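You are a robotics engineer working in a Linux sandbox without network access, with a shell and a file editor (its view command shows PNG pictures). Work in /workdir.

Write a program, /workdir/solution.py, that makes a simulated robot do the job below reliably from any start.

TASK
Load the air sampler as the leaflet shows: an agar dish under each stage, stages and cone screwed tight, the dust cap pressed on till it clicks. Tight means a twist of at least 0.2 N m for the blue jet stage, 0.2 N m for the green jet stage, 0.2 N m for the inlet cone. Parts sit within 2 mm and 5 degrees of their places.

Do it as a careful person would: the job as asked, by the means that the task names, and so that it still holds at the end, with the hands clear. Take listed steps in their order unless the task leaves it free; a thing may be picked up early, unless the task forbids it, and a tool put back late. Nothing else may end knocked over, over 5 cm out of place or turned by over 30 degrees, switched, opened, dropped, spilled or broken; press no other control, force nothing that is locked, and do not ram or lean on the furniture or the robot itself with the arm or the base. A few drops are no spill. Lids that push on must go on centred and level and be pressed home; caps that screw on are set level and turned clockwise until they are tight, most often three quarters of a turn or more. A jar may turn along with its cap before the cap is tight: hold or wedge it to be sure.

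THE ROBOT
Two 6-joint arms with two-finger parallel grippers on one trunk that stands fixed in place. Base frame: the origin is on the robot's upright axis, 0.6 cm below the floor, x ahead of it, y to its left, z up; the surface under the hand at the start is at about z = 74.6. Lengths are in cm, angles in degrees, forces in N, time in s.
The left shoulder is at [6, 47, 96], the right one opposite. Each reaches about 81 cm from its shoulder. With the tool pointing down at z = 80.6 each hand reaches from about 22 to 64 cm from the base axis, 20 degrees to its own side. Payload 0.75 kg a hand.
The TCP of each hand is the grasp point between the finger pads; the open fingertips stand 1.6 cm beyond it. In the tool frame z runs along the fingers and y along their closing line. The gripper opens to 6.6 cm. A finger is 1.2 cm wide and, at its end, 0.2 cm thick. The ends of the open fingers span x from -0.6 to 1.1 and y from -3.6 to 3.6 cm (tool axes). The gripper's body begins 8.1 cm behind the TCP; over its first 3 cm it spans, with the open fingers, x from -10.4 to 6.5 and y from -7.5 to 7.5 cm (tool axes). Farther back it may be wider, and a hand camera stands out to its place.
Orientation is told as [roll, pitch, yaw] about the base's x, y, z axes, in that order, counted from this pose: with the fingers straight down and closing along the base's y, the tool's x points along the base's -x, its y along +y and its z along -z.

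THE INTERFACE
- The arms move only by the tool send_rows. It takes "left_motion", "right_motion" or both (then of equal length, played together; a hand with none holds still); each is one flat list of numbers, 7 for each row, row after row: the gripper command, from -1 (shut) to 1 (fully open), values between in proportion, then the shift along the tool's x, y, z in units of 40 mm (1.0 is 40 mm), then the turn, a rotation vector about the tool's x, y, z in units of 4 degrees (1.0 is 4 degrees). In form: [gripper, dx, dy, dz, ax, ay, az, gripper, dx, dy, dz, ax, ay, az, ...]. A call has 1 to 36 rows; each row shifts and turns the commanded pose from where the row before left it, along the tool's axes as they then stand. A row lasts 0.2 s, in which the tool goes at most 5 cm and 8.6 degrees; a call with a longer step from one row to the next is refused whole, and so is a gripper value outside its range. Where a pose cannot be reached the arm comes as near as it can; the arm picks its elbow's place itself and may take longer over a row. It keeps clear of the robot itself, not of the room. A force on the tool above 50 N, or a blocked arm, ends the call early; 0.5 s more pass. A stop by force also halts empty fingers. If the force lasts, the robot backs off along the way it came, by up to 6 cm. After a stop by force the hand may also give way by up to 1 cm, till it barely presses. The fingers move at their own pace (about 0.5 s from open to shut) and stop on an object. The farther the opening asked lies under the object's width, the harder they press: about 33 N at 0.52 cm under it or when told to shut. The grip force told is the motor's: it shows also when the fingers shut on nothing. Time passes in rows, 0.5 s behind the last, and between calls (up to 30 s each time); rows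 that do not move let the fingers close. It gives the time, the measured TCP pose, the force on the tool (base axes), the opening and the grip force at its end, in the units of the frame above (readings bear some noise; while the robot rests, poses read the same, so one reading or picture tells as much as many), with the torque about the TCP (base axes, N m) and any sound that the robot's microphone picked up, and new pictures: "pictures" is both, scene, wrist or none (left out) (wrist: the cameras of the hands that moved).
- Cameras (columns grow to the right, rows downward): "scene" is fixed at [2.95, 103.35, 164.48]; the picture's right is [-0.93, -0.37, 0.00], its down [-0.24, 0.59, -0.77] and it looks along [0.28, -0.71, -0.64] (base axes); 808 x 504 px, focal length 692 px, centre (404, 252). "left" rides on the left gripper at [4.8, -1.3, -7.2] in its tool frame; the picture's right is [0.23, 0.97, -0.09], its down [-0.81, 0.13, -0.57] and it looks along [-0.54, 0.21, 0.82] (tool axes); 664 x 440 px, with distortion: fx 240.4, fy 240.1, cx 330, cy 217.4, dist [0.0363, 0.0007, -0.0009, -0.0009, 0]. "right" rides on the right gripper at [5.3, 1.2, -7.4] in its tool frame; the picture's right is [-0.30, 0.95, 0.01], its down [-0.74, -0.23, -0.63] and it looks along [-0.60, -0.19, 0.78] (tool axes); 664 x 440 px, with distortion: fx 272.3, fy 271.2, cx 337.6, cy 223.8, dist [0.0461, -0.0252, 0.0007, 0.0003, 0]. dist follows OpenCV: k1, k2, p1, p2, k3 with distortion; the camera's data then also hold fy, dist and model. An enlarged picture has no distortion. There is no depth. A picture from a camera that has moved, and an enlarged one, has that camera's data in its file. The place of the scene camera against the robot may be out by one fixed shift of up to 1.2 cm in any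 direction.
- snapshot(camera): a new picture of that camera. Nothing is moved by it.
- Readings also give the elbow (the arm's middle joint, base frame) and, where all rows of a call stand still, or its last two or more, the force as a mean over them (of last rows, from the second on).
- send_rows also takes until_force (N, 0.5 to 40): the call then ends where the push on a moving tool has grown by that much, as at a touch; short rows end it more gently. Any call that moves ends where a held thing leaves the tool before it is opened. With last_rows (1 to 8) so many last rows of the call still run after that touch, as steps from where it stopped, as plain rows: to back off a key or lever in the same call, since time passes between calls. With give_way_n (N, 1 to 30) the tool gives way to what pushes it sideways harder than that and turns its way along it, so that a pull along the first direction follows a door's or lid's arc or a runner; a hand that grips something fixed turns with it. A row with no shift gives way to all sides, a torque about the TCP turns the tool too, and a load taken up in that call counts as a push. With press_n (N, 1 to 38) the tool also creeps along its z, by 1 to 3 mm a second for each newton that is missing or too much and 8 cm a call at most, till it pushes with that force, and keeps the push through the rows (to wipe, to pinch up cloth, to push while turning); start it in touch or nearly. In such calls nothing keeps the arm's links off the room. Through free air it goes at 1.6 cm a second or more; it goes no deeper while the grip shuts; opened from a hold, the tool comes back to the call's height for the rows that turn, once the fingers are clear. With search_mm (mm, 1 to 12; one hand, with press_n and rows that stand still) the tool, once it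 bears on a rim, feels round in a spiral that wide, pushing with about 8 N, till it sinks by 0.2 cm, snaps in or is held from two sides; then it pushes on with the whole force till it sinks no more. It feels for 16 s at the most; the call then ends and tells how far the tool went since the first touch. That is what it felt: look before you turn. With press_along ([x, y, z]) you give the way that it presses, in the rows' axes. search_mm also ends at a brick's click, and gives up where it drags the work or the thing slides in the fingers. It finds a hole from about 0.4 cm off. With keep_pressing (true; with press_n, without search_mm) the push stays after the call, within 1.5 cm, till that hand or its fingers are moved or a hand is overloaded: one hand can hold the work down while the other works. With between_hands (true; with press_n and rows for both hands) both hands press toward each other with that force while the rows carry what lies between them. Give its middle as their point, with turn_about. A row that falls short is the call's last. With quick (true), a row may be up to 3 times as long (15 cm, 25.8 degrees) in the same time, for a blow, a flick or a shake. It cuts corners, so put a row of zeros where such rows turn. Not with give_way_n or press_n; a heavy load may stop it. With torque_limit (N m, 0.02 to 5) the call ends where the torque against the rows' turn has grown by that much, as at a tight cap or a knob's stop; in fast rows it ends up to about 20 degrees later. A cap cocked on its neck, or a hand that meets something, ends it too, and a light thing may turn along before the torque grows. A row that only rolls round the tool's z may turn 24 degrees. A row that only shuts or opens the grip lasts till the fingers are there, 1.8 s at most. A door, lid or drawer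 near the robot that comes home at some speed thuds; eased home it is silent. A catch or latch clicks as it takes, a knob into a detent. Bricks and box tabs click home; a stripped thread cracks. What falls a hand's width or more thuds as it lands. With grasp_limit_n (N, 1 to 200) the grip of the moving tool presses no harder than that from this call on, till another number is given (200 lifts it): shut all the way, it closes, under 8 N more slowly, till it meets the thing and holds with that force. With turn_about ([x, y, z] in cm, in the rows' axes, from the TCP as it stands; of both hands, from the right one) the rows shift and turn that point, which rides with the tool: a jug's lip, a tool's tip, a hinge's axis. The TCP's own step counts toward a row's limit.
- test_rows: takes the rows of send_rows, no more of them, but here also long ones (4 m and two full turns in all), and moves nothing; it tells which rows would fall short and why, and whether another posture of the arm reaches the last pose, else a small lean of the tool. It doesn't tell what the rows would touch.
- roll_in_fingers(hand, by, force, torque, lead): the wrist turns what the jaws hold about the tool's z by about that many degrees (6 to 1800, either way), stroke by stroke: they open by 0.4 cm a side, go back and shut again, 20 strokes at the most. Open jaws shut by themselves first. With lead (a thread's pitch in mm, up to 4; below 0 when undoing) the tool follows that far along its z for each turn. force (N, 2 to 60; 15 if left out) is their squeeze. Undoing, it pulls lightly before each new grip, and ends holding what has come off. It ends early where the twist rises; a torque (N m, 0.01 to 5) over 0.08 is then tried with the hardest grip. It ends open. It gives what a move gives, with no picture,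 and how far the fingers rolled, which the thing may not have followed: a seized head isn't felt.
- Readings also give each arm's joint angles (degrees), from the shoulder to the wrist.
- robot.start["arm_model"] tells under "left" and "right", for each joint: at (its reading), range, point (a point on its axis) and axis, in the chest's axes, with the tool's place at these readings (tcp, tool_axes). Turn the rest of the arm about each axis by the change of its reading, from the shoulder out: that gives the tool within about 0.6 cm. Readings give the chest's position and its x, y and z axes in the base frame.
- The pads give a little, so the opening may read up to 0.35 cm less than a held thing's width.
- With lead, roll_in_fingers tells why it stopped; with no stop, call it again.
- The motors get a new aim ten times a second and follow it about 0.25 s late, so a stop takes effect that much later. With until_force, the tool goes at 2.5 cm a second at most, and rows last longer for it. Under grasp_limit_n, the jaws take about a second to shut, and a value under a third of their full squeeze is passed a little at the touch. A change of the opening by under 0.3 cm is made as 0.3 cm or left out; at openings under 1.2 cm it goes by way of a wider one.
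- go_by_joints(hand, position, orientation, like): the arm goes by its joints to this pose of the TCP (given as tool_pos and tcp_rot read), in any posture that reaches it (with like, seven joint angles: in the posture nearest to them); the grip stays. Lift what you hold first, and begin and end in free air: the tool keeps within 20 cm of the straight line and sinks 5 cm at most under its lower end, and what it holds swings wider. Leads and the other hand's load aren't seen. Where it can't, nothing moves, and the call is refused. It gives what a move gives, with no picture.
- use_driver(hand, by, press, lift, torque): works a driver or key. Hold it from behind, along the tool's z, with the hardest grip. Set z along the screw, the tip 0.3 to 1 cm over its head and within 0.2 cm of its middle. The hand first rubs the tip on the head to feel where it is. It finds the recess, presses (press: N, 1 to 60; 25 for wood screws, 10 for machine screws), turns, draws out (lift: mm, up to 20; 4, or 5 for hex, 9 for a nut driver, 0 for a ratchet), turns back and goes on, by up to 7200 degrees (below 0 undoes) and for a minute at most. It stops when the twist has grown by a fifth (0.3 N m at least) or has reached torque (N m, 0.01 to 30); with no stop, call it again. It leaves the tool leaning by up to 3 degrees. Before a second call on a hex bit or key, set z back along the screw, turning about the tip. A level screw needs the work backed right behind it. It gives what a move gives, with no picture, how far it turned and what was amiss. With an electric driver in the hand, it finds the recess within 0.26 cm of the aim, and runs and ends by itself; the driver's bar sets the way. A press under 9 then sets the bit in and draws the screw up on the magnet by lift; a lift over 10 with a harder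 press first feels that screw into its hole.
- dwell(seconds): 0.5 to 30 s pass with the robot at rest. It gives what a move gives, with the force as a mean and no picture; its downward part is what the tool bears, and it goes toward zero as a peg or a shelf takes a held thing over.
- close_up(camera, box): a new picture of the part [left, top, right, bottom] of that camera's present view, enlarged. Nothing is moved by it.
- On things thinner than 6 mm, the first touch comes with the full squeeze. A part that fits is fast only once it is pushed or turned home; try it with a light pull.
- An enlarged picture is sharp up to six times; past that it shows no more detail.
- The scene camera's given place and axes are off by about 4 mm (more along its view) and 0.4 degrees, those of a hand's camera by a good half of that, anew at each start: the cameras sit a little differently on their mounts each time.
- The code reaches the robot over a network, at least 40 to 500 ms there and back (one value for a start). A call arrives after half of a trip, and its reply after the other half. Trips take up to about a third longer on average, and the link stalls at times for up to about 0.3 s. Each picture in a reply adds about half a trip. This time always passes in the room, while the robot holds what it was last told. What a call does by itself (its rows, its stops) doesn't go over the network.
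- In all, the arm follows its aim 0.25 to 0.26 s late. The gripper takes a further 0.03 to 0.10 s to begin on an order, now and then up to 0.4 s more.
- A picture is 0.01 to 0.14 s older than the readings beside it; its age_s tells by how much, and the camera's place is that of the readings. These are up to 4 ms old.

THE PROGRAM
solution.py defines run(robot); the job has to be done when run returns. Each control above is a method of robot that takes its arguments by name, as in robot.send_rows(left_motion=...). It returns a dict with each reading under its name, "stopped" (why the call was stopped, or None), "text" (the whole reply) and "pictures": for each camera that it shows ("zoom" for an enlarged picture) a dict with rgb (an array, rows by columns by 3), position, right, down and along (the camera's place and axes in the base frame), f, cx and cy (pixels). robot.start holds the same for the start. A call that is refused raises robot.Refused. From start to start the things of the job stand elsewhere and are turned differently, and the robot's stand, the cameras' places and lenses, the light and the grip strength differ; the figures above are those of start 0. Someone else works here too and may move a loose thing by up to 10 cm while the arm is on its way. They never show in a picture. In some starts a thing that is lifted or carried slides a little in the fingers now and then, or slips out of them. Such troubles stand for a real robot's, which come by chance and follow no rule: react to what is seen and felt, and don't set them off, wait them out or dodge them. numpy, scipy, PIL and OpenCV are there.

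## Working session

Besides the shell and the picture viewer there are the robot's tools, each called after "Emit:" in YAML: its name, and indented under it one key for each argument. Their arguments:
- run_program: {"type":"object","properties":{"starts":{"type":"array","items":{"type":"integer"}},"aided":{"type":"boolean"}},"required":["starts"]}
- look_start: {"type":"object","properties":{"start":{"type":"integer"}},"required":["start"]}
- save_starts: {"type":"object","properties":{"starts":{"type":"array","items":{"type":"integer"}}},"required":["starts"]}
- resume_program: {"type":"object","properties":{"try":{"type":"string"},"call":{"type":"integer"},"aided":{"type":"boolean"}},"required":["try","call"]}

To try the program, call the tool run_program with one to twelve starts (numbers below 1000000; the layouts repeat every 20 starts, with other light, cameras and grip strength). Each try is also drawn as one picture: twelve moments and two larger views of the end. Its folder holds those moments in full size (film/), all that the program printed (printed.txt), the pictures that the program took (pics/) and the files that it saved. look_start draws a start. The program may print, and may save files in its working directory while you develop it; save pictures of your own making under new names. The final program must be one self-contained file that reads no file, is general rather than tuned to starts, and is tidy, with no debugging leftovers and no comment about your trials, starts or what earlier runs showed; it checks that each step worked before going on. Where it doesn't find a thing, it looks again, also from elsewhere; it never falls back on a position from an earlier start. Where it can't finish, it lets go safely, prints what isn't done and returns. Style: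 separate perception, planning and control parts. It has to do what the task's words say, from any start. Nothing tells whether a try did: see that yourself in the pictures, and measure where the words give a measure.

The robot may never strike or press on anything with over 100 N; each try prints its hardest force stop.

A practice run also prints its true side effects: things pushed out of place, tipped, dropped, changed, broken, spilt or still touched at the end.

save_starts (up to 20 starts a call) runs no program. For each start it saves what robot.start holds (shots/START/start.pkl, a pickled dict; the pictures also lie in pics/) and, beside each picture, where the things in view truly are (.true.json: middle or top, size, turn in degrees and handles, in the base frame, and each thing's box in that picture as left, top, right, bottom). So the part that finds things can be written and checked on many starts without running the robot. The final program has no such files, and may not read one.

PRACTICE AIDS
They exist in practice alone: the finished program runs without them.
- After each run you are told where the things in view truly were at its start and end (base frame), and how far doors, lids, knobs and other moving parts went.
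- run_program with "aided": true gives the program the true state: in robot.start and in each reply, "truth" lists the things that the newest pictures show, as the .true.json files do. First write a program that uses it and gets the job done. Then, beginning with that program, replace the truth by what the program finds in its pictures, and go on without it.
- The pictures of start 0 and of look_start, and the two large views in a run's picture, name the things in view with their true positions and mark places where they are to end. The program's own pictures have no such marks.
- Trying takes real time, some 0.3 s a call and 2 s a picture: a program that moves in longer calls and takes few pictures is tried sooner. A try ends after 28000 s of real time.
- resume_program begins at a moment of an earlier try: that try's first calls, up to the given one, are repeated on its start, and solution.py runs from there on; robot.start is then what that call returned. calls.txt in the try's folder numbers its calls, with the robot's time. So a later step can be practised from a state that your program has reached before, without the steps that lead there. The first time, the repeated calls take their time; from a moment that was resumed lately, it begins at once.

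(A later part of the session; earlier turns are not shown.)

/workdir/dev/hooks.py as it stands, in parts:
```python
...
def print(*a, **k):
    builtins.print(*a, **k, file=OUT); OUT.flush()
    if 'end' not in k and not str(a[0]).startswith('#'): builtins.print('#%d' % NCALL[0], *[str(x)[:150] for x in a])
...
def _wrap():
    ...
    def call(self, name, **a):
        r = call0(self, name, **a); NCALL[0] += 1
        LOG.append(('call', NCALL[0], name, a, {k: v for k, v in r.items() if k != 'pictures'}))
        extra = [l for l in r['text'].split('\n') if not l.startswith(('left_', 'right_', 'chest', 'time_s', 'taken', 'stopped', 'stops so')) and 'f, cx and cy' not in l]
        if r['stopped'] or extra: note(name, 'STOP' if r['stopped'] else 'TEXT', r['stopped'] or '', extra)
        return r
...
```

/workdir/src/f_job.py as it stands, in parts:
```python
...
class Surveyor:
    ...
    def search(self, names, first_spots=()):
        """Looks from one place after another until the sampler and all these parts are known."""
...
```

Emit:
run_program:
  starts: [6,12,16]
  aided: true

```text
start 6: the program ran to its end; ended at 1014 s after 496 calls; force stops 0; side effects: none; picture: runs/010_start6/film.png
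truly, at the start (base frame, cm): red agar dish middle [56.3, 22.9, 74.6], turned -54.0 degrees; brown agar dish middle [57.0, 33.5, 74.6], turned 168.0 degrees; yellow agar dish middle [49.3, 34.1, 74.6], turned -138.0 degrees; blue jet stage middle [33.7, 2.7, 75.8], turned -148.0 degrees; green jet stage middle [32.6, 19.1, 75.8], turned 118.0 degrees; inlet cone middle [51.5, -6.1, 76.8], turned 56.0 degrees; orange dust cap middle [43.2, -3.1, 74.7], turned -32.0 degrees
truly, at the end (base frame, cm): yellow agar dish middle [47.0, 14.9, 88.0], turned 145.0 degrees; blue jet stage middle [47.0, 15.0, 82.9], turned 73.0 degrees; green jet stage middle [47.0, 15.0, 85.8], turned -110.0 degrees; inlet cone middle [51.5, -6.1, 76.8], turned 56.0 degrees; orange dust cap middle [43.2, -3.1, 74.7], turned -32.0 degrees; leaflet middle [80.0, 14.9, 86.3], turned -87.0 degrees; crusted electrode middle [51.3, -81.9, 74.7], turned -80.0 degrees
#467 inlet cone: the part has moved
#476 inlet cone: the part has moved
#485 inlet cone: the part has moved
#494 inlet cone: the part has moved
#496 Stopped: the inlet cone could not be handled. Not done: inlet cone, dust cap.

start 12: the program ran to its end; ended at 1350 s after 720 calls; force stops 0; side effects: none; picture: runs/010_start12/film.png
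truly, at the start (base frame, cm): brown agar dish middle [44.0, 14.2, 73.7], turned 109.0 degrees; yellow agar dish middle [57.4, 1.7, 73.7], turned 63.0 degrees; red agar dish middle [33.5, -1.4, 73.7], turned 146.0 degrees; blue jet stage middle [35.6, -27.0, 74.8], turned 22.0 degrees; green jet stage middle [46.5, -44.0, 74.8], turned 62.0 degrees; inlet cone middle [58.2, -19.4, 75.8], turned -20.0 degrees; orange dust cap middle [53.4, -35.9, 73.8], turned 31.0 degrees
truly, at the end (base frame, cm): yellow agar dish middle [45.6, -12.0, 83.6], turned 67.0 degrees; blue jet stage middle [45.5, -12.0, 81.5], turned -23.0 degrees; green jet stage middle [45.5, -12.0, 84.2], turned 38.0 degrees; inlet cone middle [45.5, -12.0, 87.9], turned -135.0 degrees; orange dust cap middle [45.4, -12.0, 90.3], turned 142.0 degrees
#481 inlet cone: stopped in row 8 (right hand): the held thing left the tool; the commanded pose is now the measured one

start 16: the program ran to its end; ended at 187 s after 80 calls; force stops 0; side effects: none; picture: runs/010_start16/film.png
truly, at the start (base frame, cm): red agar dish middle [33.5, 20.8, 74.7], turned 22.0 degrees; yellow agar dish middle [56.4, 24.7, 74.7], turned 120.0 degrees; brown agar dish middle [67.7, 32.7, 74.7], turned -95.0 degrees; blue jet stage middle [61.4, -24.1, 75.9], turned -151.0 degrees; green jet stage middle [52.6, -11.2, 75.9], turned 8.0 degrees; inlet cone middle [39.3, -1.3, 76.8], turned 12.0 degrees; orange dust cap middle [54.4, 14.4, 74.9], turned 171.0 degrees
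truly, at the end (base frame, cm): red agar dish middle [33.5, 20.8, 74.7], turned 22.0 degrees; yellow agar dish middle [56.4, 24.7, 74.7], turned 120.0 degrees; brown agar dish middle [67.7, 32.7, 74.7], turned -95.0 degrees; blue jet stage middle [61.4, -24.1, 75.9], turned -151.0 degrees; green jet stage middle [52.6, -11.2, 75.9], turned 8.0 degrees; inlet cone middle [39.3, -1.3, 76.8], turned 12.0 degrees; orange dust cap middle [54.4, 14.4, 74.9], turned 171.0 degrees; leaflet middle [79.2, 4.3, 86.5], turned -99.0 degrees
#58 green jet stage: there is no room to take it
#65 green jet stage: there is no room to take it
#72 green jet stage: there is no room to take it
#78 green jet stage: there is no room to take it
#80 Stopped: the green jet stage could not be handled. Not done: red agar dish, blue jet stage, yellow agar dish, green jet stage, brown agar dish, inlet
```

```bash
cd /workdir; grep -v '   look' runs/010_start12/trace.txt | cut -c1-200 | sed 's/  */ /g' | head -75
```

```text
#2 send_rows TEXT ["left joints allow a turn about the tool's z of: [170.0, -170.0]"]
#4 send_rows TEXT ["right joints allow a turn about the tool's z of: [170.0, -170.0]"]
#5 send_rows TEXT ["left joints allow a turn about the tool's z of: [170.0, -170.0]"]
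#8 send_rows TEXT ["left joints allow a turn about the tool's z of: [170.0, -170.0]"]
#10 send_rows TEXT ["left joints allow a turn about the tool's z of: [170.0, -170.0]"]
#11 gauge 100.97 73.09
#12 send_rows TEXT ["left joints allow a turn about the tool's z of: [170.0, -170.0]"]
#17 send_rows TEXT ["left joints allow a turn about the tool's z of: [170.0, -170.0]"]
#19 send_rows TEXT ["left joints allow a turn about the tool's z of: [170.0, -170.0]"]
#20 send_rows TEXT ["right joints allow a turn about the tool's z of: [170.0, -170.0]"]
#28 send_rows TEXT ["right joints allow a turn about the tool's z of: [170.0, -170.0]"]
#35 send_rows TEXT ["right joints allow a turn about the tool's z of: [170.0, -170.0]"]
#42 send_rows TEXT ["right joints allow a turn about the tool's z of: [170.0, -170.0]"]
#43 send_rows TEXT ["left joints allow a turn about the tool's z of: [170.0, -170.0]"]
#46 send_rows TEXT ["left joints allow a turn about the tool's z of: [170.0, -170.0]"]
#50 send_rows TEXT ["left joints allow a turn about the tool's z of: [170.0, -170.0]"]
#52 send_rows TEXT ["left joints allow a turn about the tool's z of: [170.0, -170.0]"]
#54 send_rows TEXT ["left joints allow a turn about the tool's z of: [170.0, -170.0]"]
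#55 send_rows TEXT ["right joints allow a turn about the tool's z of: [170.0, -170.0]"]
#60 send_rows TEXT ["right joints allow a turn about the tool's z of: [120.0, -220.0]"]
#61 order ['br', 'bl', 'ye', 'gr', 're', 'in', 'du'] sampler [ 44.87 -12.31 78.86] -7 leaflet [70.07 -7.43 74.14] things 8
#61 brown agar dish [44.16 13.8 73.11] 7.00 0.71
#61 blue jet stage [ 35.07 -27.46 72.9 ] -155.10 1.19
#61 yellow agar dish [57.72 1.8 73.08] 36.15 1.28
#61 green jet stage [ 45.7 -44.4 72.98] 138.48 0.82
#61 red agar dish [33.37 -1.68 73.08] -11.20 1.81
#61 inlet cone [ 57.72 -19.79 73.05] 29.06 0.05
#61 dust cap [ 52.66 -36.28 73.02] 21.62 1.58
#62 send_rows TEXT ["right joints allow a turn about the tool's z of: [170.0, -170.0]"]
#63 send_rows TEXT ["left joints allow a turn about the tool's z of: [170.0, -170.0]"]
#66 MOUNT brown agar dish left 40 49.95 5.00
#67 send_rows TEXT ["left joints allow a turn about the tool's z of: [290.0, -50.0]"]
#69 send_rows TEXT ["left joints allow a turn about the tool's z of: [290.0, -50.0]"]
#70 send_rows TEXT ["left joints allow a turn about the tool's z of: [290.0, -50.0]"]
#72 send_rows TEXT ["left joints allow a turn about the tool's z of: [290.0, -50.0]"]
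#73 send_rows TEXT ["left joints allow a turn about the tool's z of: [290.0, -50.0]"]
#74 send_rows TEXT ["left joints allow a turn about the tool's z of: [290.0, -50.0]"]
#75 send_rows TEXT ["left joints allow a turn about the tool's z of: [290.0, -50.0]"]
#76 send_rows TEXT ["left joints allow a turn about the tool's z of: [290.0, -50.0]"]
#77 send_rows TEXT ["left joints allow a turn about the tool's z of: [290.0, -50.0]"]
#78 send_rows TEXT ["left joints allow a turn about the tool's z of: [290.0, -50.0]"]
#79 send_rows TEXT ["left joints allow a turn about the tool's z of: [290.0, -50.0]"]
#80 width 98.80 [0.31 0.02 1.5 ]
#81 send_rows TEXT ["left joints allow a turn about the tool's z of: [170.0, -170.0]"]
#83 send_rows TEXT ["left joints allow a turn about the tool's z of: [170.0, -170.0]"]
#84 sight [ 45.99 -11.49 80.52] [ 46.04 -11.6 80.52] yaw 0.65 [ 46.16 -11.43 80.52]
#85 send_rows TEXT ["left joints allow a turn about the tool's z of: [170.0, -180.0]"]
#87 send_rows TEXT ["left joints allow a turn about the tool's z of: [170.0, -180.0]"]
#88 send_rows TEXT ["left joints allow a turn about the tool's z of: [170.0, -180.0]"]
#89 send_rows TEXT ["left joints allow a turn about the tool's z of: [170.0, -180.0]"]
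#89 above foot-ref [0.03 0.01 0.4 ] tilt [0.26 0.05] F [ 5. -7. -5.] T [-0.03 0.1 0.03] w 4.94 9.5
#90 direct [-0.04 -0.02 0.02]
#91 send_rows TEXT ["left joints allow a turn about the tool's z of: [170.0, -180.0]"]
#91 lower foot-ref [-0.1 0.1 0.2] tilt [0.19 0.01] F [-9. 14. 4.] T [-0.29 -0.07 0.04] w 4.92 8.7
#92 send_rows TEXT ["left joints allow a turn about the tool's z of: [170.0, -180.0]"]
#92 lower foot-ref [ 0.03 -0.13 0.15] tilt [-0.1 0.17] F [-12. 17. 2.] T [-0.15 -0.04 0.05] w 4.92 9.2
#93 seen foot-ref [-0.09 0.1 0.25] tilt [ 0.72 -1.96] F [-12. 17. 2.] T [-0.15 -0.04 0.05] w 4.92 9.2
#94 send_rows TEXT ["left joints allow a turn about the tool's z of: [170.0, -180.0]"]
#95 send_rows TEXT ["left joints allow a turn about the tool's z of: [170.0, -180.0]"]
#96 inspect [-0.08 0.03 0.01] [-0.16 0.52]
#97 TRUTH [([45.5, -11.9, 80.9], [80.2, 81.5], 2.0, 0)]
#98 send_rows TEXT ["left joints allow a turn about the tool's z of: [170.0, -170.0]"]
#99 send_rows TEXT ["right joints allow a turn about the tool's z of: [170.0, -170.0]"]
#101 MOUNT blue jet stage right 24 -76.23 2.37
#102 send_rows TEXT ["right joints allow a turn about the tool's z of: [40.0, -310.0]"]
#104 send_rows TEXT ["right joints allow a turn about the tool's z of: [30.0, -310.0]"]
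#106 send_rows TEXT ["right joints allow a turn about the tool's z of: [30.0, -310.0]"]
#107 send_rows TEXT ["right joints allow a turn about the tool's z of: [30.0, -310.0]"]
#108 send_rows TEXT ["right joints allow a turn about the tool's z of: [30.0, -310.0]"]
#109 send_rows TEXT ["right joints allow a turn about the tool's z of: [30.0, -310.0]"]
#110 send_rows TEXT ["right joints allow a turn about the tool's z of: [30.0, -310.0]"]
#111 send_rows TEXT ["right joints allow a turn about the tool's z of: [30.0, -310.0]"]
#112 send_rows TEXT ["right joints allow a turn about the tool's z of: [30.0, -310.0]"]
#113 send_rows TEXT ["right joints allow a turn about the tool's z of: [30.0, -310.0]"]
#114 send_rows TEXT ["right joints allow a turn about the tool's z of: [30.0, -310.0]"]
```

```bash
cd /workdir && sed -i "s/ and 'f, cx and cy' not in l\]/ and 'f, cx and cy' not in l and 'joints allow' not in l]/" dev/hooks.py; cat > dev/tr.py <<'E'
import sys,re
t=open(f'/workdir/runs/{sys.argv[1]}/trace.txt').read()
t=re.sub(r'#\d+ send_rows TEXT \["\w+ joints allow[^"]*"\]\n','',t)
a,b=(int(x) for x in sys.argv[2:4]); pat=sys.argv[4] if len(sys.argv)>4 else ''
for l in t.split('\n'):
    m=re.search(r'#(\d+)',l)
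    if m: n=int(m[1])
    if a<=n<=b and ((not re.search(pat[1:],l)) if pat.startswith('!') else re.search(pat,l)): print(re.sub(r' +',' ',l).replace('[ ','[').replace(' ]',']').replace('0.','.') if 0 else re.sub(r'(?<![\d])0\.(?=\d)','.',re.sub(r' +',' ',l).replace('[ ','[').replace(' ]',']'))[:230])
E
python3 dev/tr.py 010_start12 100 800 '!   look'
```

```text
#101 MOUNT blue jet stage right 24 -76.23 2.37
#102 send_rows TEXT ["right joints allow a turn about the tool's z of: [40.0, -310.0]"]
#104 send_rows TEXT ["right joints allow a turn about the tool's z of: [30.0, -310.0]"]
#106 send_rows TEXT ["right joints allow a turn about the tool's z of: [30.0, -310.0]"]
#107 send_rows TEXT ["right joints allow a turn about the tool's z of: [30.0, -310.0]"]
#108 send_rows TEXT ["right joints allow a turn about the tool's z of: [30.0, -310.0]"]
#109 send_rows TEXT ["right joints allow a turn about the tool's z of: [30.0, -310.0]"]
#110 send_rows TEXT ["right joints allow a turn about the tool's z of: [30.0, -310.0]"]
#111 send_rows TEXT ["right joints allow a turn about the tool's z of: [30.0, -310.0]"]
#112 send_rows TEXT ["right joints allow a turn about the tool's z of: [30.0, -310.0]"]
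#113 send_rows TEXT ["right joints allow a turn about the tool's z of: [30.0, -310.0]"]
#114 send_rows TEXT ["right joints allow a turn about the tool's z of: [30.0, -310.0]"]
#115 width 99.29 [.49 -0. 1.49]
#116 send_rows TEXT ["right joints allow a turn about the tool's z of: [170.0, -170.0]"]
#118 send_rows TEXT ["right joints allow a turn about the tool's z of: [170.0, -170.0]"]
#119 sight [44.95 -12.67 80.53] [45.13 -12.52 80.6] yaw 1.11 [44.91 -12.44 80.57]
#120 send_rows TEXT ["right joints allow a turn about the tool's z of: [170.0, -170.0]"]
#122 send_rows TEXT ["right joints allow a turn about the tool's z of: [170.0, -170.0]"]
#123 send_rows TEXT ["right joints allow a turn about the tool's z of: [170.0, -170.0]"]
#124 send_rows TEXT ["right joints allow a turn about the tool's z of: [170.0, -170.0]"]
#125 send_rows TEXT ["right joints allow a turn about the tool's z of: [170.0, -170.0]"]
#126 send_rows TEXT ["right joints allow a turn about the tool's z of: [170.0, -170.0]"]
#127 send_rows TEXT ["right joints allow a turn about the tool's z of: [170.0, -170.0]"]
#128 send_rows TEXT ["right joints allow a turn about the tool's z of: [170.0, -170.0]"]
#128 above foot-ref [.05 -.03 .25] tilt [-.09 .14] F [6. 5. -6.] T [-.13 .22 -.04] w 5.56 15.1
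#129 direct [.04 .02 -.02]
#130 send_rows TEXT ["right joints allow a turn about the tool's z of: [170.0, -170.0]"]
#130 lower foot-ref [.04 -0. .86] tilt [-.25 -.12] F [2. 2. 5.] T [-.29 .25 .02] w 5.56 15.2
#131 send_rows TEXT ["right joints allow a turn about the tool's z of: [170.0, -170.0]"]
#131 lower foot-ref [.05 .02 .27] tilt [-.17 -.39] F [-4. -3. 8.] T [0. .14 -.03] w 5.54 14.2
#132 seen foot-ref [.06 .02 .27] tilt [.2 -0.] F [-4. -3. 8.] T [0. .14 -.03] w 5.54 14.2
#133 send_rows TEXT ["right joints allow a turn about the tool's z of: [170.0, -170.0]"]
#134 send_rows TEXT ["right joints allow a turn about the tool's z of: [170.0, -170.0]"]
#135 inspect [.02 .05 .28] [.12 -.12]
#136 TRUTH [([45.5, -12.0, 81.8], [80.0, 83.5], 141.0, 0)]
#136 stroke right 12 100
#137 send_rows TEXT ["right joints allow a turn about the tool's z of: [230.0, -110.0]"]
#139 send_rows TEXT ["right joints allow a turn about the tool's z of: [230.0, -110.0]"]
#141 send_rows TEXT ["right joints allow a turn about the tool's z of: [230.0, -110.0]"]
#142 send_rows TEXT ["right joints allow a turn about the tool's z of: [230.0, -110.0]"]
#143 send_rows TEXT ["right joints allow a turn about the tool's z of: [230.0, -110.0]"]
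#144 send_rows TEXT ["right joints allow a turn about the tool's z of: [230.0, -110.0]"]
#145 send_rows TEXT ["right joints allow a turn about the tool's z of: [230.0, -110.0]"]
#145 body [45.03 -12.47 80.01]
#146 send_rows TEXT ["right joints allow a turn about the tool's z of: [220.0, -120.0]"]
 -.01#147 send_rows TEXT ["right joints allow a turn about the tool's z of: [210.0, -140.0]"]
 .02#148 send_rows TEXT ["right joints allow a turn about the tool's z of: [200.0, -150.0]"]
 -.04#149 send_rows TEXT ["right joints allow a turn about the tool's z of: [180.0, -160.0]"]
 -.06#150 send_rows TEXT ["right joints allow a turn about the tool's z of: [170.0, -170.0]"]
 -.06#151 send_rows TEXT ["right joints allow a turn about the tool's z of: [160.0, -190.0]"]
 -.07#152 send_rows TEXT ["right joints allow a turn about the tool's z of: [150.0, -200.0]"]
 .03#153 send_rows TEXT ["right joints allow a turn about the tool's z of: [130.0, -210.0]"]
 -.07#154 send_rows TEXT ["right joints allow a turn about the tool's z of: [120.0, -220.0]"]
 .10#155 send_rows TEXT ["right joints allow a turn about the tool's z of: [110.0, -230.0]"]
 .01#155 turned pinch [44.88 -12.24 82.99] F [-11. -11. 1.] T [.59 -.33 .14] w 5.60 15.3
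#156 send_rows TEXT ["right joints allow a turn about the tool's z of: [110.0, -230.0]"]
#157 send_rows TEXT ["right joints allow a turn about the tool's z of: [110.0, -230.0]"]
#158 TRUTH [([45.5, -12.0, 81.7], [79.9, 83.5], 40.0, 0)]
#159 send_rows TEXT ["right joints allow a turn about the tool's z of: [230.0, -110.0]"]
#160 send_rows TEXT ["right joints allow a turn about the tool's z of: [230.0, -110.0]"]
#162 send_rows TEXT ["right joints allow a turn about the tool's z of: [230.0, -110.0]"]
#163 send_rows TEXT ["right joints allow a turn about the tool's z of: [230.0, -110.0]"]
#164 send_rows TEXT ["right joints allow a turn about the tool's z of: [230.0, -110.0]"]
#164 body [45. -12.49 79.99]
#165 send_rows TEXT ["right joints allow a turn about the tool's z of: [220.0, -120.0]"]
 .04#166 send_rows TEXT ["right joints allow a turn about the tool's z of: [210.0, -130.0]"]
 .00#167 send_rows TEXT ["right joints allow a turn about the tool's z of: [200.0, -150.0]"]
 .04#168 send_rows TEXT ["right joints allow a turn about the tool's z of: [180.0, -160.0]"]
 -.02#169 send_rows TEXT ["right joints allow a turn about the tool's z of: [170.0, -170.0]"]
 -.01#170 send_rows TEXT ["right joints allow a turn about the tool's z of: [160.0, -180.0]"]
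 -.02#171 send_rows TEXT ["right joints allow a turn about the tool's z of: [150.0, -200.0]"]
 .01#172 send_rows TEXT ["right joints allow a turn about the tool's z of: [130.0, -210.0]"]
 -.06#173 send_rows TEXT ["right joints allow a turn about the tool's z of: [120.0, -220.0]"]
 .03#174 send_rows TEXT ["right joints allow a turn about the tool's z of: [110.0, -230.0]"]
 .07#174 turned pinch [44.93 -12.32 83.04] F [-12. -11. 3.] T [.03 -.05 .08] w 5.56 14.9
#175 send_rows TEXT ["right joints allow a turn about the tool's z of: [110.0, -230.0]"]
#176 send_rows TEXT ["right joints allow a turn about the tool's z of: [110.0, -230.0]"]
#177 TRUTH [([45.5, -12.0, 81.6], [79.9, 83.4], -61.0, 0)]
#178 send_rows TEXT ["right joints allow a turn about the tool's z of: [230.0, -110.0]"]
#179 send_rows TEXT ["right joints allow a turn about the tool's z of: [230.0, -110.0]"]
#181 send_rows TEXT ["right joints allow a turn about the tool's z of: [230.0, -110.0]"]
#182 send_rows TEXT ["right joints allow a turn about the tool's z of: [230.0, -110.0]"]
#183 send_rows TEXT ["right joints allow a turn about the tool's z of: [230.0, -110.0]"]
#184 send_rows TEXT ["right joints allow a turn about the tool's z of: [230.0, -110.0]"]
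#184 body [45.02 -12.48 79.92]
#185 send_rows TEXT ["right joints allow a turn about the tool's z of: [220.0, -120.0]"]
 -.04#186 send_rows TEXT ["right joints allow a turn about the tool's z of: [210.0, -140.0]"]
 .02#187 send_rows TEXT ["right joints allow a turn about the tool's z of: [200.0, -150.0]"]
 -.02#188 send_rows TEXT ["right joints allow a turn about the tool's z of: [180.0, -160.0]"]
 -.01#189 send_rows TEXT ["right joints allow a turn about the tool's z of: [170.0, -170.0]"]
 -.00#190 send_rows TEXT ["right joints allow a turn about the tool's z of: [160.0, -180.0]"]
 -.09#191 send_rows TEXT ["right joints allow a turn about the tool's z of: [150.0, -200.0]"]
 .01#192 send_rows TEXT ["right joints allow a turn about the tool's z of: [130.0, -210.0]"]
 -.05#193 send_rows TEXT ["right joints allow a turn about the tool's z of: [120.0, -220.0]"]
 -.03#194 send_rows TEXT ["right joints allow a turn about the tool's z of: [110.0, -230.0]"]
 -.05#194 turned pinch [44.96 -12.29 83.01] F [-10. -10. 2.] T [.55 -.19 .07] w 5.58 15.0
#195 send_rows TEXT ["right joints allow a turn about the tool's z of: [110.0, -230.0]"]
#196 send_rows TEXT ["right joints allow a turn about the tool's z of: [110.0, -230.0]"]
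#197 TRUTH [([45.5, -12.0, 81.6], [79.8, 83.4], -161.0, 0)]
#198 send_rows TEXT ["right joints allow a turn about the tool's z of: [230.0, -110.0]"]
#199 send_rows TEXT ["right joints allow a turn about the tool's z of: [230.0, -110.0]"]
#201 send_rows TEXT ["right joints allow a turn about the tool's z of: [230.0, -110.0]"]
#202 send_rows TEXT ["right joints allow a turn about the tool's z of: [230.0, -110.0]"]
#203 send_rows TEXT ["right joints allow a turn about the tool's z of: [230.0, -110.0]"]
#204 send_rows TEXT ["right joints allow a turn about the tool's z of: [230.0, -110.0]"]
#205 send_rows TEXT ["right joints allow a turn about the tool's z of: [230.0, -110.0]"]
#205 body [45.06 -12.46 79.87]
#206 send_rows TEXT ["right joints allow a turn about the tool's z of: [220.0, -120.0]"]
 -.04#207 send_rows TEXT ["right joints allow a turn about the tool's z of: [210.0, -140.0]"]
 -.05#208 send_rows TEXT ["right joints allow a turn about the tool's z of: [200.0, -150.0]"]
 -.06#209 send_rows TEXT ["right joints allow a turn about the tool's z of: [180.0, -160.0]"]
 -.01#210 send_rows TEXT ["right joints allow a turn about the tool's z of: [170.0, -170.0]"]
 -.05#211 send_rows TEXT ["right joints allow a turn about the tool's z of: [160.0, -180.0]"]
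 -.06#212 send_rows TEXT ["right joints allow a turn about the tool's z of: [150.0, -200.0]"]
 -.06#213 send_rows TEXT ["right joints allow a turn about the tool's z of: [130.0, -210.0]"]
 -.06#214 send_rows TEXT ["right joints allow a turn about the tool's z of: [120.0, -220.0]"]
 -.03#215 send_rows TEXT ["right joints allow a turn about the tool's z of: [110.0, -230.0]"]
 -.10#215 turned pinch [44.99 -12.26 82.78] F [-10. -9. 2.] T [.71 -.26 .06] w 5.56 14.4
#216 send_rows TEXT ["right joints allow a turn about the tool's z of: [110.0, -230.0]"]
#217 send_rows TEXT ["right joints allow a turn about the tool's z of: [110.0, -230.0]"]
#218 TRUTH [([45.5, -12.0, 81.5], [79.8, 83.3], 96.0, 0)]
#219 send_rows TEXT ["right joints allow a turn about the tool's z of: [230.0, -110.0]"]
#220 send_rows TEXT ["right joints allow a turn about the tool's z of: [230.0, -110.0]"]
#222 send_rows TEXT ["right joints allow a turn about the tool's z of: [230.0, -110.0]"]
#223 send_rows TEXT ["right joints allow a turn about the tool's z of: [230.0, -110.0]"]
#224 send_rows TEXT ["right joints allow a turn about the tool's z of: [230.0, -110.0]"]
#224 body [45.08 -12.47 79.79]
#225 send_rows TEXT ["right joints allow a turn about the tool's z of: [220.0, -120.0]"]
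 .02#226 send_rows TEXT ["right joints allow a turn about the tool's z of: [210.0, -140.0]"]
 -.05#227 send_rows TEXT ["right joints allow a turn about the tool's z of: [200.0, -150.0]"]
 -.08#228 send_rows TEXT ["right joints allow a turn about the tool's z of: [180.0, -160.0]"]
 -.02#229 send_rows TEXT ["right joints allow a turn about the tool's z of: [170.0, -170.0]"]
 -.07#230 send_rows TEXT ["right joints allow a turn about the tool's z of: [160.0, -190.0]"]
 -.11#231 send_rows TEXT ["right joints allow a turn about the tool's z of: [150.0, -200.0]"]
 -.10#232 send_rows TEXT ["right joints allow a turn about the tool's z of: [130.0, -210.0]"]
 -.06#233 send_rows TEXT ["right joints allow a turn about the tool's z of: [120.0, -220.0]"]
 -.02#234 send_rows TEXT ["right joints allow a turn about the tool's z of: [110.0, -230.0]"]
 .06#234 turned pinch [44.97 -12.26 82.81] F [-10. -10. 1.] T [.46 -.18 .17] w 5.58 15.6
#235 send_rows TEXT ["right joints allow a turn about the tool's z of: [110.0, -230.0]"]
#236 send_rows TEXT ["right joints allow a turn about the tool's z of: [110.0, -230.0]"]
#237 TRUTH [([45.5, -12.0, 81.5], [79.7, 83.2], -4.0, 0)]
#238 send_rows TEXT ["right joints allow a turn about the tool's z of: [230.0, -110.0]"]
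#239 send_rows TEXT ["right joints allow a turn about the tool's z of: [230.0, -110.0]"]
#241 send_rows TEXT ["right joints allow a turn about the tool's z of: [230.0, -110.0]"]
#242 send_rows TEXT ["right joints allow a turn about the tool's z of: [230.0, -110.0]"]
#243 send_rows TEXT ["right joints allow a turn about the tool's z of: [230.0, -110.0]"]
#243 body [45.04 -12.53 79.75]
#244 send_rows TEXT ["right joints allow a turn about the tool's z of: [220.0, -120.0]"]
 .10#245 send_rows TEXT ["right joints allow a turn about the tool's z of: [210.0, -140.0]"]
 .24#246 send_rows TEXT ["right joints allow a turn about the tool's z of: [200.0, -150.0]"]
 .32#247 send_rows TEXT ["right joints allow a turn about the tool's z of: [180.0, -160.0]"]
 .52#247 tight pinch [45.02 -12.41 82.79] F [10. 8. -2.] T [-.05 .37 .59] w 5.52 15.0
#248 send_rows TEXT ["right joints allow a turn about the tool's z of: [180.0, -160.0]"]
#249 send_rows TEXT ["right joints allow a turn about the tool's z of: [180.0, -160.0]"]
#250 TRUTH [([45.5, -12.0, 81.5], [79.7, 83.2], -23.0, 0)]
#251 send_rows TEXT ["right joints allow a turn about the tool's z of: [170.0, -170.0]"]
#252 send_rows TEXT ["left joints allow a turn about the tool's z of: [170.0, -170.0]"]
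#254 MOUNT yellow agar dish left 40 -61.02 5.38
#255 send_rows TEXT ["left joints allow a turn about the tool's z of: [130.0, -220.0]"]
#257 send_rows TEXT ["left joints allow a turn about the tool's z of: [120.0, -220.0]"]
#259 send_rows TEXT ["left joints allow a turn about the tool's z of: [120.0, -220.0]"]
#260 send_rows TEXT ["left joints allow a turn about the tool's z of: [120.0, -220.0]"]
#261 send_rows TEXT ["left joints allow a turn about the tool's z of: [120.0, -220.0]"]
#262 send_rows TEXT ["left joints allow a turn about the tool's z of: [120.0, -220.0]"]
#263 send_rows TEXT ["left joints allow a turn about the tool's z of: [120.0, -220.0]"]
#264 width 98.40 [.26 .02 1.53]
#265 send_rows TEXT ["left joints allow a turn about the tool's z of: [170.0, -170.0]"]
#267 send_rows TEXT ["left joints allow a turn about the tool's z of: [170.0, -180.0]"]
#268 sight [46.14 -11.42 83.22] [46.16 -11.44 83.18] yaw .18 [46.19 -11.4 83.2]
#269 send_rows TEXT ["left joints allow a turn about the tool's z of: [170.0, -180.0]"]
#271 send_rows TEXT ["left joints allow a turn about the tool's z of: [170.0, -180.0]"]
#272 send_rows TEXT ["left joints allow a turn about the tool's z of: [170.0, -180.0]"]
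#273 send_rows TEXT ["left joints allow a turn about the tool's z of: [170.0, -180.0]"]
#274 send_rows TEXT ["left joints allow a turn about the tool's z of: [170.0, -180.0]"]
#274 above foot-ref [.04 -.03 .21] tilt [-.04 -0.] F [-7. 14. 1.] T [-.17 -.04 .02] w 4.92 9.5
#275 direct [-.09 -.03 -.01]
#276 send_rows TEXT ["left joints allow a turn about the tool's z of: [170.0, -180.0]"]
#276 lower foot-ref [.01 0. .08] tilt [-.15 .04] F [-9. 13. 2.] T [-.2 -.21 .02] w 4.92 9.9
< truncated lines 179-442 >
... TRUTH [([45.5, -12.0, 88.1], [85.4, 90.8], -76.0, 0)]
#552 send_rows TEXT ["right joints allow a turn about the tool's z of: [230.0, -120.0]"]
#553 send_rows TEXT ["right joints allow a turn about the tool's z of: [230.0, -120.0]"]
#555 send_rows TEXT ["right joints allow a turn about the tool's z of: [230.0, -110.0]"]
#556 send_rows TEXT ["right joints allow a turn about the tool's z of: [230.0, -110.0]"]
#557 send_rows TEXT ["right joints allow a turn about the tool's z of: [230.0, -110.0]"]
#557 body [45. -12.43 85.42]
#558 send_rows TEXT ["right joints allow a turn about the tool's z of: [220.0, -130.0]"]
 .04#559 send_rows TEXT ["right joints allow a turn about the tool's z of: [210.0, -140.0]"]
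 -.01#560 send_rows TEXT ["right joints allow a turn about the tool's z of: [190.0, -150.0]"]
 .03#561 send_rows TEXT ["right joints allow a turn about the tool's z of: [180.0, -160.0]"]
 .04#562 send_rows TEXT ["right joints allow a turn about the tool's z of: [170.0, -170.0]"]
 -.02#563 send_rows TEXT ["right joints allow a turn about the tool's z of: [160.0, -180.0]"]
 .03#564 send_rows TEXT ["right joints allow a turn about the tool's z of: [150.0, -200.0]"]
 .01#565 send_rows TEXT ["right joints allow a turn about the tool's z of: [140.0, -210.0]"]
 -.07#566 send_rows TEXT ["right joints allow a turn about the tool's z of: [120.0, -220.0]"]
 .02#567 send_rows TEXT ["right joints allow a turn about the tool's z of: [110.0, -230.0]"]
 .02#567 turned pinch [45.14 -12.24 90.1] F [-10. -12. 0.] T [.24 -.07 .07] w 2.32 22.2
#568 send_rows TEXT ["right joints allow a turn about the tool's z of: [110.0, -230.0]"]
#569 send_rows TEXT ["right joints allow a turn about the tool's z of: [110.0, -230.0]"]
#570 TRUTH [([45.5, -12.0, 88.1], [85.3, 90.8], -174.0, 0)]
#571 send_rows TEXT ["right joints allow a turn about the tool's z of: [230.0, -120.0]"]
#572 send_rows TEXT ["right joints allow a turn about the tool's z of: [230.0, -120.0]"]
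#574 send_rows TEXT ["right joints allow a turn about the tool's z of: [230.0, -120.0]"]
#575 send_rows TEXT ["right joints allow a turn about the tool's z of: [230.0, -110.0]"]
#576 send_rows TEXT ["right joints allow a turn about the tool's z of: [230.0, -110.0]"]
#577 send_rows TEXT ["right joints allow a turn about the tool's z of: [230.0, -110.0]"]
#577 body [44.98 -12.45 85.39]
#578 send_rows TEXT ["right joints allow a turn about the tool's z of: [220.0, -130.0]"]
 .02#579 send_rows TEXT ["right joints allow a turn about the tool's z of: [210.0, -140.0]"]
 -.00#580 send_rows TEXT ["right joints allow a turn about the tool's z of: [190.0, -150.0]"]
 -.00#581 send_rows TEXT ["right joints allow a turn about the tool's z of: [180.0, -160.0]"]
 -.01#582 send_rows TEXT ["right joints allow a turn about the tool's z of: [170.0, -170.0]"]
 -.02#583 send_rows TEXT ["right joints allow a turn about the tool's z of: [160.0, -180.0]"]
 .04#584 send_rows TEXT ["right joints allow a turn about the tool's z of: [150.0, -200.0]"]
 -.03#585 send_rows TEXT ["right joints allow a turn about the tool's z of: [140.0, -210.0]"]
 .03#586 send_rows TEXT ["right joints allow a turn about the tool's z of: [120.0, -220.0]"]
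 .00#587 send_rows TEXT ["right joints allow a turn about the tool's z of: [110.0, -230.0]"]
 .02#587 turned pinch [44.98 -12.27 90.21] F [-11. -11. 0.] T [.25 -.2 .08] w 2.38 22.2
#588 send_rows TEXT ["right joints allow a turn about the tool's z of: [110.0, -230.0]"]
#589 send_rows TEXT ["right joints allow a turn about the tool's z of: [110.0, -230.0]"]
#590 TRUTH [([45.5, -12.0, 88.0], [85.3, 90.7], 87.0, 0)]
#591 send_rows TEXT ["right joints allow a turn about the tool's z of: [230.0, -120.0]"]
#592 send_rows TEXT ["right joints allow a turn about the tool's z of: [230.0, -120.0]"]
#594 send_rows TEXT ["right joints allow a turn about the tool's z of: [230.0, -120.0]"]
#595 send_rows TEXT ["right joints allow a turn about the tool's z of: [230.0, -110.0]"]
#596 send_rows TEXT ["right joints allow a turn about the tool's z of: [230.0, -110.0]"]
#596 body [44.98 -12.45 85.3]
#597 send_rows TEXT ["right joints allow a turn about the tool's z of: [220.0, -130.0]"]
 .06#598 send_rows TEXT ["right joints allow a turn about the tool's z of: [210.0, -140.0]"]
 .02#599 send_rows TEXT ["right joints allow a turn about the tool's z of: [190.0, -150.0]"]
 .02#600 send_rows TEXT ["right joints allow a turn about the tool's z of: [180.0, -160.0]"]
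 .01#601 send_rows TEXT ["right joints allow a turn about the tool's z of: [170.0, -170.0]"]
 .00#602 send_rows TEXT ["right joints allow a turn about the tool's z of: [160.0, -180.0]"]
 .02#603 send_rows TEXT ["right joints allow a turn about the tool's z of: [150.0, -200.0]"]
 .04#604 send_rows TEXT ["right joints allow a turn about the tool's z of: [140.0, -210.0]"]
 -.02#605 send_rows TEXT ["right joints allow a turn about the tool's z of: [120.0, -220.0]"]
 .01#606 send_rows TEXT ["right joints allow a turn about the tool's z of: [110.0, -230.0]"]
 -.01#606 turned pinch [44.98 -12.23 89.91] F [-12. -12. -1.] T [.41 -.16 .08] w 2.36 22.7
#607 send_rows TEXT ["right joints allow a turn about the tool's z of: [110.0, -230.0]"]
#608 send_rows TEXT ["right joints allow a turn about the tool's z of: [110.0, -230.0]"]
#609 TRUTH [([45.5, -12.0, 87.9], [85.2, 90.7], -14.0, 0)]
#610 send_rows TEXT ["right joints allow a turn about the tool's z of: [230.0, -120.0]"]
#611 send_rows TEXT ["right joints allow a turn about the tool's z of: [230.0, -120.0]"]
#613 send_rows TEXT ["right joints allow a turn about the tool's z of: [230.0, -110.0]"]
#614 send_rows TEXT ["right joints allow a turn about the tool's z of: [230.0, -110.0]"]
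#614 body [44.99 -12.45 85.28]
#615 send_rows TEXT ["right joints allow a turn about the tool's z of: [220.0, -130.0]"]
 -.01#616 send_rows TEXT ["right joints allow a turn about the tool's z of: [210.0, -140.0]"]
 .02#617 send_rows TEXT ["right joints allow a turn about the tool's z of: [190.0, -150.0]"]
 .01#618 send_rows TEXT ["right joints allow a turn about the tool's z of: [180.0, -160.0]"]
 .00#619 send_rows TEXT ["right joints allow a turn about the tool's z of: [170.0, -170.0]"]
 -.01#620 send_rows TEXT ["right joints allow a turn about the tool's z of: [160.0, -180.0]"]
 .02#621 send_rows TEXT ["right joints allow a turn about the tool's z of: [150.0, -200.0]"]
 -.00#622 send_rows TEXT ["right joints allow a turn about the tool's z of: [140.0, -210.0]"]
 .01#623 send_rows TEXT ["right joints allow a turn about the tool's z of: [120.0, -220.0]"]
 -.02#624 send_rows TEXT ["right joints allow a turn about the tool's z of: [110.0, -230.0]"]
 .02#624 turned pinch [44.94 -12.26 89.98] F [-9. -8. 1.] T [.49 -.21 .13] w 2.32 23.1
#625 send_rows TEXT ["right joints allow a turn about the tool's z of: [110.0, -230.0]"]
#626 send_rows TEXT ["right joints allow a turn about the tool's z of: [110.0, -230.0]"]
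#627 TRUTH [([45.5, -12.0, 87.9], [85.2, 90.6], -114.0, 0)]
#628 send_rows TEXT ["right joints allow a turn about the tool's z of: [230.0, -120.0]"]
#629 send_rows TEXT ["right joints allow a turn about the tool's z of: [230.0, -120.0]"]
#631 send_rows TEXT ["right joints allow a turn about the tool's z of: [230.0, -120.0]"]
#632 send_rows TEXT ["right joints allow a turn about the tool's z of: [230.0, -120.0]"]
#633 send_rows TEXT ["right joints allow a turn about the tool's z of: [230.0, -110.0]"]
#634 send_rows TEXT ["right joints allow a turn about the tool's z of: [230.0, -110.0]"]
#635 send_rows TEXT ["right joints allow a turn about the tool's z of: [230.0, -110.0]"]
#635 body [44.99 -12.45 85.21]
#636 send_rows TEXT ["right joints allow a turn about the tool's z of: [220.0, -130.0]"]
 .06#637 send_rows TEXT ["right joints allow a turn about the tool's z of: [210.0, -140.0]"]
 .13#638 send_rows TEXT ["right joints allow a turn about the tool's z of: [190.0, -150.0]"]
 .15#639 send_rows TEXT ["right joints allow a turn about the tool's z of: [180.0, -160.0]"]
 .18#640 send_rows TEXT ["right joints allow a turn about the tool's z of: [170.0, -170.0]"]
 .11#641 send_rows TEXT ["right joints allow a turn about the tool's z of: [160.0, -180.0]"]
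 .01#642 send_rows TEXT ["right joints allow a turn about the tool's z of: [150.0, -200.0]"]
 .21#643 send_rows TEXT ["right joints allow a turn about the tool's z of: [140.0, -210.0]"]
 .14#644 send_rows TEXT ["right joints allow a turn about the tool's z of: [120.0, -220.0]"]
 -.02#645 send_rows TEXT ["right joints allow a turn about the tool's z of: [110.0, -230.0]"]
 .20#645 turned pinch [45.08 -12.25 89.7] F [-11. -11. -0.] T [.42 -.15 .3] w 2.36 22.8
#646 send_rows TEXT ["right joints allow a turn about the tool's z of: [110.0, -230.0]"]
#647 send_rows TEXT ["right joints allow a turn about the tool's z of: [110.0, -230.0]"]
#648 TRUTH [([45.5, -12.0, 87.9], [85.2, 90.6], -135.0, 0)]
#649 send_rows TEXT ["right joints allow a turn about the tool's z of: [230.0, -120.0]"]
#650 send_rows TEXT ["right joints allow a turn about the tool's z of: [230.0, -120.0]"]
#652 send_rows TEXT ["right joints allow a turn about the tool's z of: [230.0, -110.0]"]
#653 send_rows TEXT ["right joints allow a turn about the tool's z of: [230.0, -110.0]"]
#654 send_rows TEXT ["right joints allow a turn about the tool's z of: [230.0, -110.0]"]
#654 body [45. -12.45 85.17]
#655 send_rows TEXT ["right joints allow a turn about the tool's z of: [220.0, -130.0]"]
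 .27#656 send_rows TEXT ["right joints allow a turn about the tool's z of: [210.0, -140.0]"]
 .16#657 send_rows TEXT ["right joints allow a turn about the tool's z of: [190.0, -150.0]"]
 -.00#658 send_rows TEXT ["right joints allow a turn about the tool's z of: [180.0, -160.0]"]
 .23#659 send_rows TEXT ["right joints allow a turn about the tool's z of: [170.0, -170.0]"]
 .15#660 send_rows TEXT ["right joints allow a turn about the tool's z of: [160.0, -180.0]"]
 -.01#661 send_rows TEXT ["right joints allow a turn about the tool's z of: [150.0, -200.0]"]
 .20#662 send_rows TEXT ["right joints allow a turn about the tool's z of: [140.0, -210.0]"]
 .12#663 send_rows TEXT ["right joints allow a turn about the tool's z of: [120.0, -220.0]"]
 -.04#664 send_rows TEXT ["right joints allow a turn about the tool's z of: [110.0, -230.0]"]
 .23#664 turned pinch [45.08 -12.29 89.62] F [-10. -11. 0.] T [.35 -.2 .32] w 2.36 23.9
#665 send_rows TEXT ["right joints allow a turn about the tool's z of: [110.0, -230.0]"]
#666 send_rows TEXT ["right joints allow a turn about the tool's z of: [110.0, -230.0]"]
#667 TRUTH [([45.5, -12.0, 87.9], [85.2, 90.6], -135.0, 0)]
#668 send_rows TEXT ["right joints allow a turn about the tool's z of: [230.0, -120.0]"]
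#669 send_rows TEXT ["right joints allow a turn about the tool's z of: [230.0, -120.0]"]
#671 send_rows TEXT ["right joints allow a turn about the tool's z of: [230.0, -120.0]"]
#672 send_rows TEXT ["right joints allow a turn about the tool's z of: [230.0, -110.0]"]
#673 send_rows TEXT ["right joints allow a turn about the tool's z of: [230.0, -110.0]"]
#674 send_rows TEXT ["right joints allow a turn about the tool's z of: [230.0, -110.0]"]
#674 body [44.98 -12.45 85.2]
#675 send_rows TEXT ["right joints allow a turn about the tool's z of: [220.0, -130.0]"]
 .31#676 send_rows TEXT ["right joints allow a turn about the tool's z of: [210.0, -140.0]"]
 .13#677 send_rows TEXT ["right joints allow a turn about the tool's z of: [190.0, -150.0]"]
 -.02#678 send_rows TEXT ["right joints allow a turn about the tool's z of: [180.0, -160.0]"]
 .22#679 send_rows TEXT ["right joints allow a turn about the tool's z of: [170.0, -170.0]"]
 .11#680 send_rows TEXT ["right joints allow a turn about the tool's z of: [160.0, -180.0]"]
 -.03#681 send_rows TEXT ["right joints allow a turn about the tool's z of: [150.0, -200.0]"]
 .21#682 send_rows TEXT ["right joints allow a turn about the tool's z of: [130.0, -210.0]"]
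 .14#683 send_rows TEXT ["right joints allow a turn about the tool's z of: [120.0, -220.0]"]
 .01#684 send_rows TEXT ["right joints allow a turn about the tool's z of: [110.0, -230.0]"]
 .22#684 turned pinch [44.84 -12.25 90.04] F [-10. -9. -1.] T [.35 -.17 .31] w 2.36 23.9
#685 send_rows TEXT ["right joints allow a turn about the tool's z of: [110.0, -230.0]"]
#686 send_rows TEXT ["right joints allow a turn about the tool's z of: [110.0, -230.0]"]
#687 TRUTH [([45.5, -12.0, 87.9], [85.2, 90.6], -135.0, 0)]
#688 send_rows TEXT ["right joints allow a turn about the tool's z of: [230.0, -120.0]"]
#689 send_rows TEXT ["right joints allow a turn about the tool's z of: [170.0, -170.0]"]
#691 MOUNT dust cap right 24 -67.28 2.05
#692 send_rows TEXT ["right joints allow a turn about the tool's z of: [60.0, -280.0]"]
#694 send_rows TEXT ["right joints allow a turn about the tool's z of: [60.0, -280.0]"]
#696 send_rows TEXT ["right joints allow a turn about the tool's z of: [60.0, -280.0]"]
#697 send_rows TEXT ["right joints allow a turn about the tool's z of: [60.0, -280.0]"]
#698 send_rows TEXT ["right joints allow a turn about the tool's z of: [60.0, -280.0]"]
#699 send_rows TEXT ["right joints allow a turn about the tool's z of: [60.0, -280.0]"]
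#700 send_rows TEXT ["right joints allow a turn about the tool's z of: [60.0, -280.0]"]
#701 send_rows TEXT ["right joints allow a turn about the tool's z of: [60.0, -280.0]"]
#702 send_rows TEXT ["right joints allow a turn about the tool's z of: [60.0, -280.0]"]
#703 width 97.33 [.37 -.01 1.63]
#704 send_rows TEXT ["right joints allow a turn about the tool's z of: [160.0, -190.0]"]
#705 send_rows TEXT ["right joints allow a turn about the tool's z of: [170.0, -170.0]"]
#707 send_rows TEXT ["right joints allow a turn about the tool's z of: [170.0, -170.0]"]
#708 sight [44.94 -12.35 90.63] [44.84 -12.38 90.62] yaw -.43 [44.94 -12.43 90.62]
#709 send_rows TEXT ["right joints allow a turn about the tool's z of: [170.0, -170.0]"]
#711 send_rows TEXT ["right joints allow a turn about the tool's z of: [170.0, -170.0]"]
#711 above foot-ref [.04 -.03 .2] tilt [-0. .16] F [-4. -2. 1.] T [.11 -.08 -.05] w 2.92 9.7
#712 direct [.01 -.02 .03]
#713 send_rows TEXT ["right joints allow a turn about the tool's z of: [170.0, -170.0]"]
#713 lower foot-ref [.03 -.08 1.11] tilt [-.1 -.04] F [2. 1. 4.] T [-.16 .3 -.04] w 2.92 9.8
#714 send_rows TEXT ["right joints allow a turn about the tool's z of: [170.0, -170.0]"]
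#714 lower foot-ref [.09 .02 .15] tilt [-.35 -.04] F [-4. -3. 4.] T [.01 -.17 .01] w 2.94 10.1
#715 seen foot-ref [.08 .01 .15] tilt [-.22 .14] F [-4. -3. 4.] T [.01 -.17 .01] w 2.94 10.1
#716 send_rows TEXT ["right joints allow a turn about the tool's z of: [170.0, -170.0]"]
#717 send_rows TEXT ["right joints allow a turn about the tool's z of: [170.0, -170.0]"]
#718 inspect [-0. -.03 .16] [.03 -.01]
#719 TRUTH [([45.4, -12.0, 90.3], [89.5, 91.1], 142.0, 0)]
#720 send_rows TEXT ["right joints allow a turn about the tool's z of: [170.0, -170.0]"]
```

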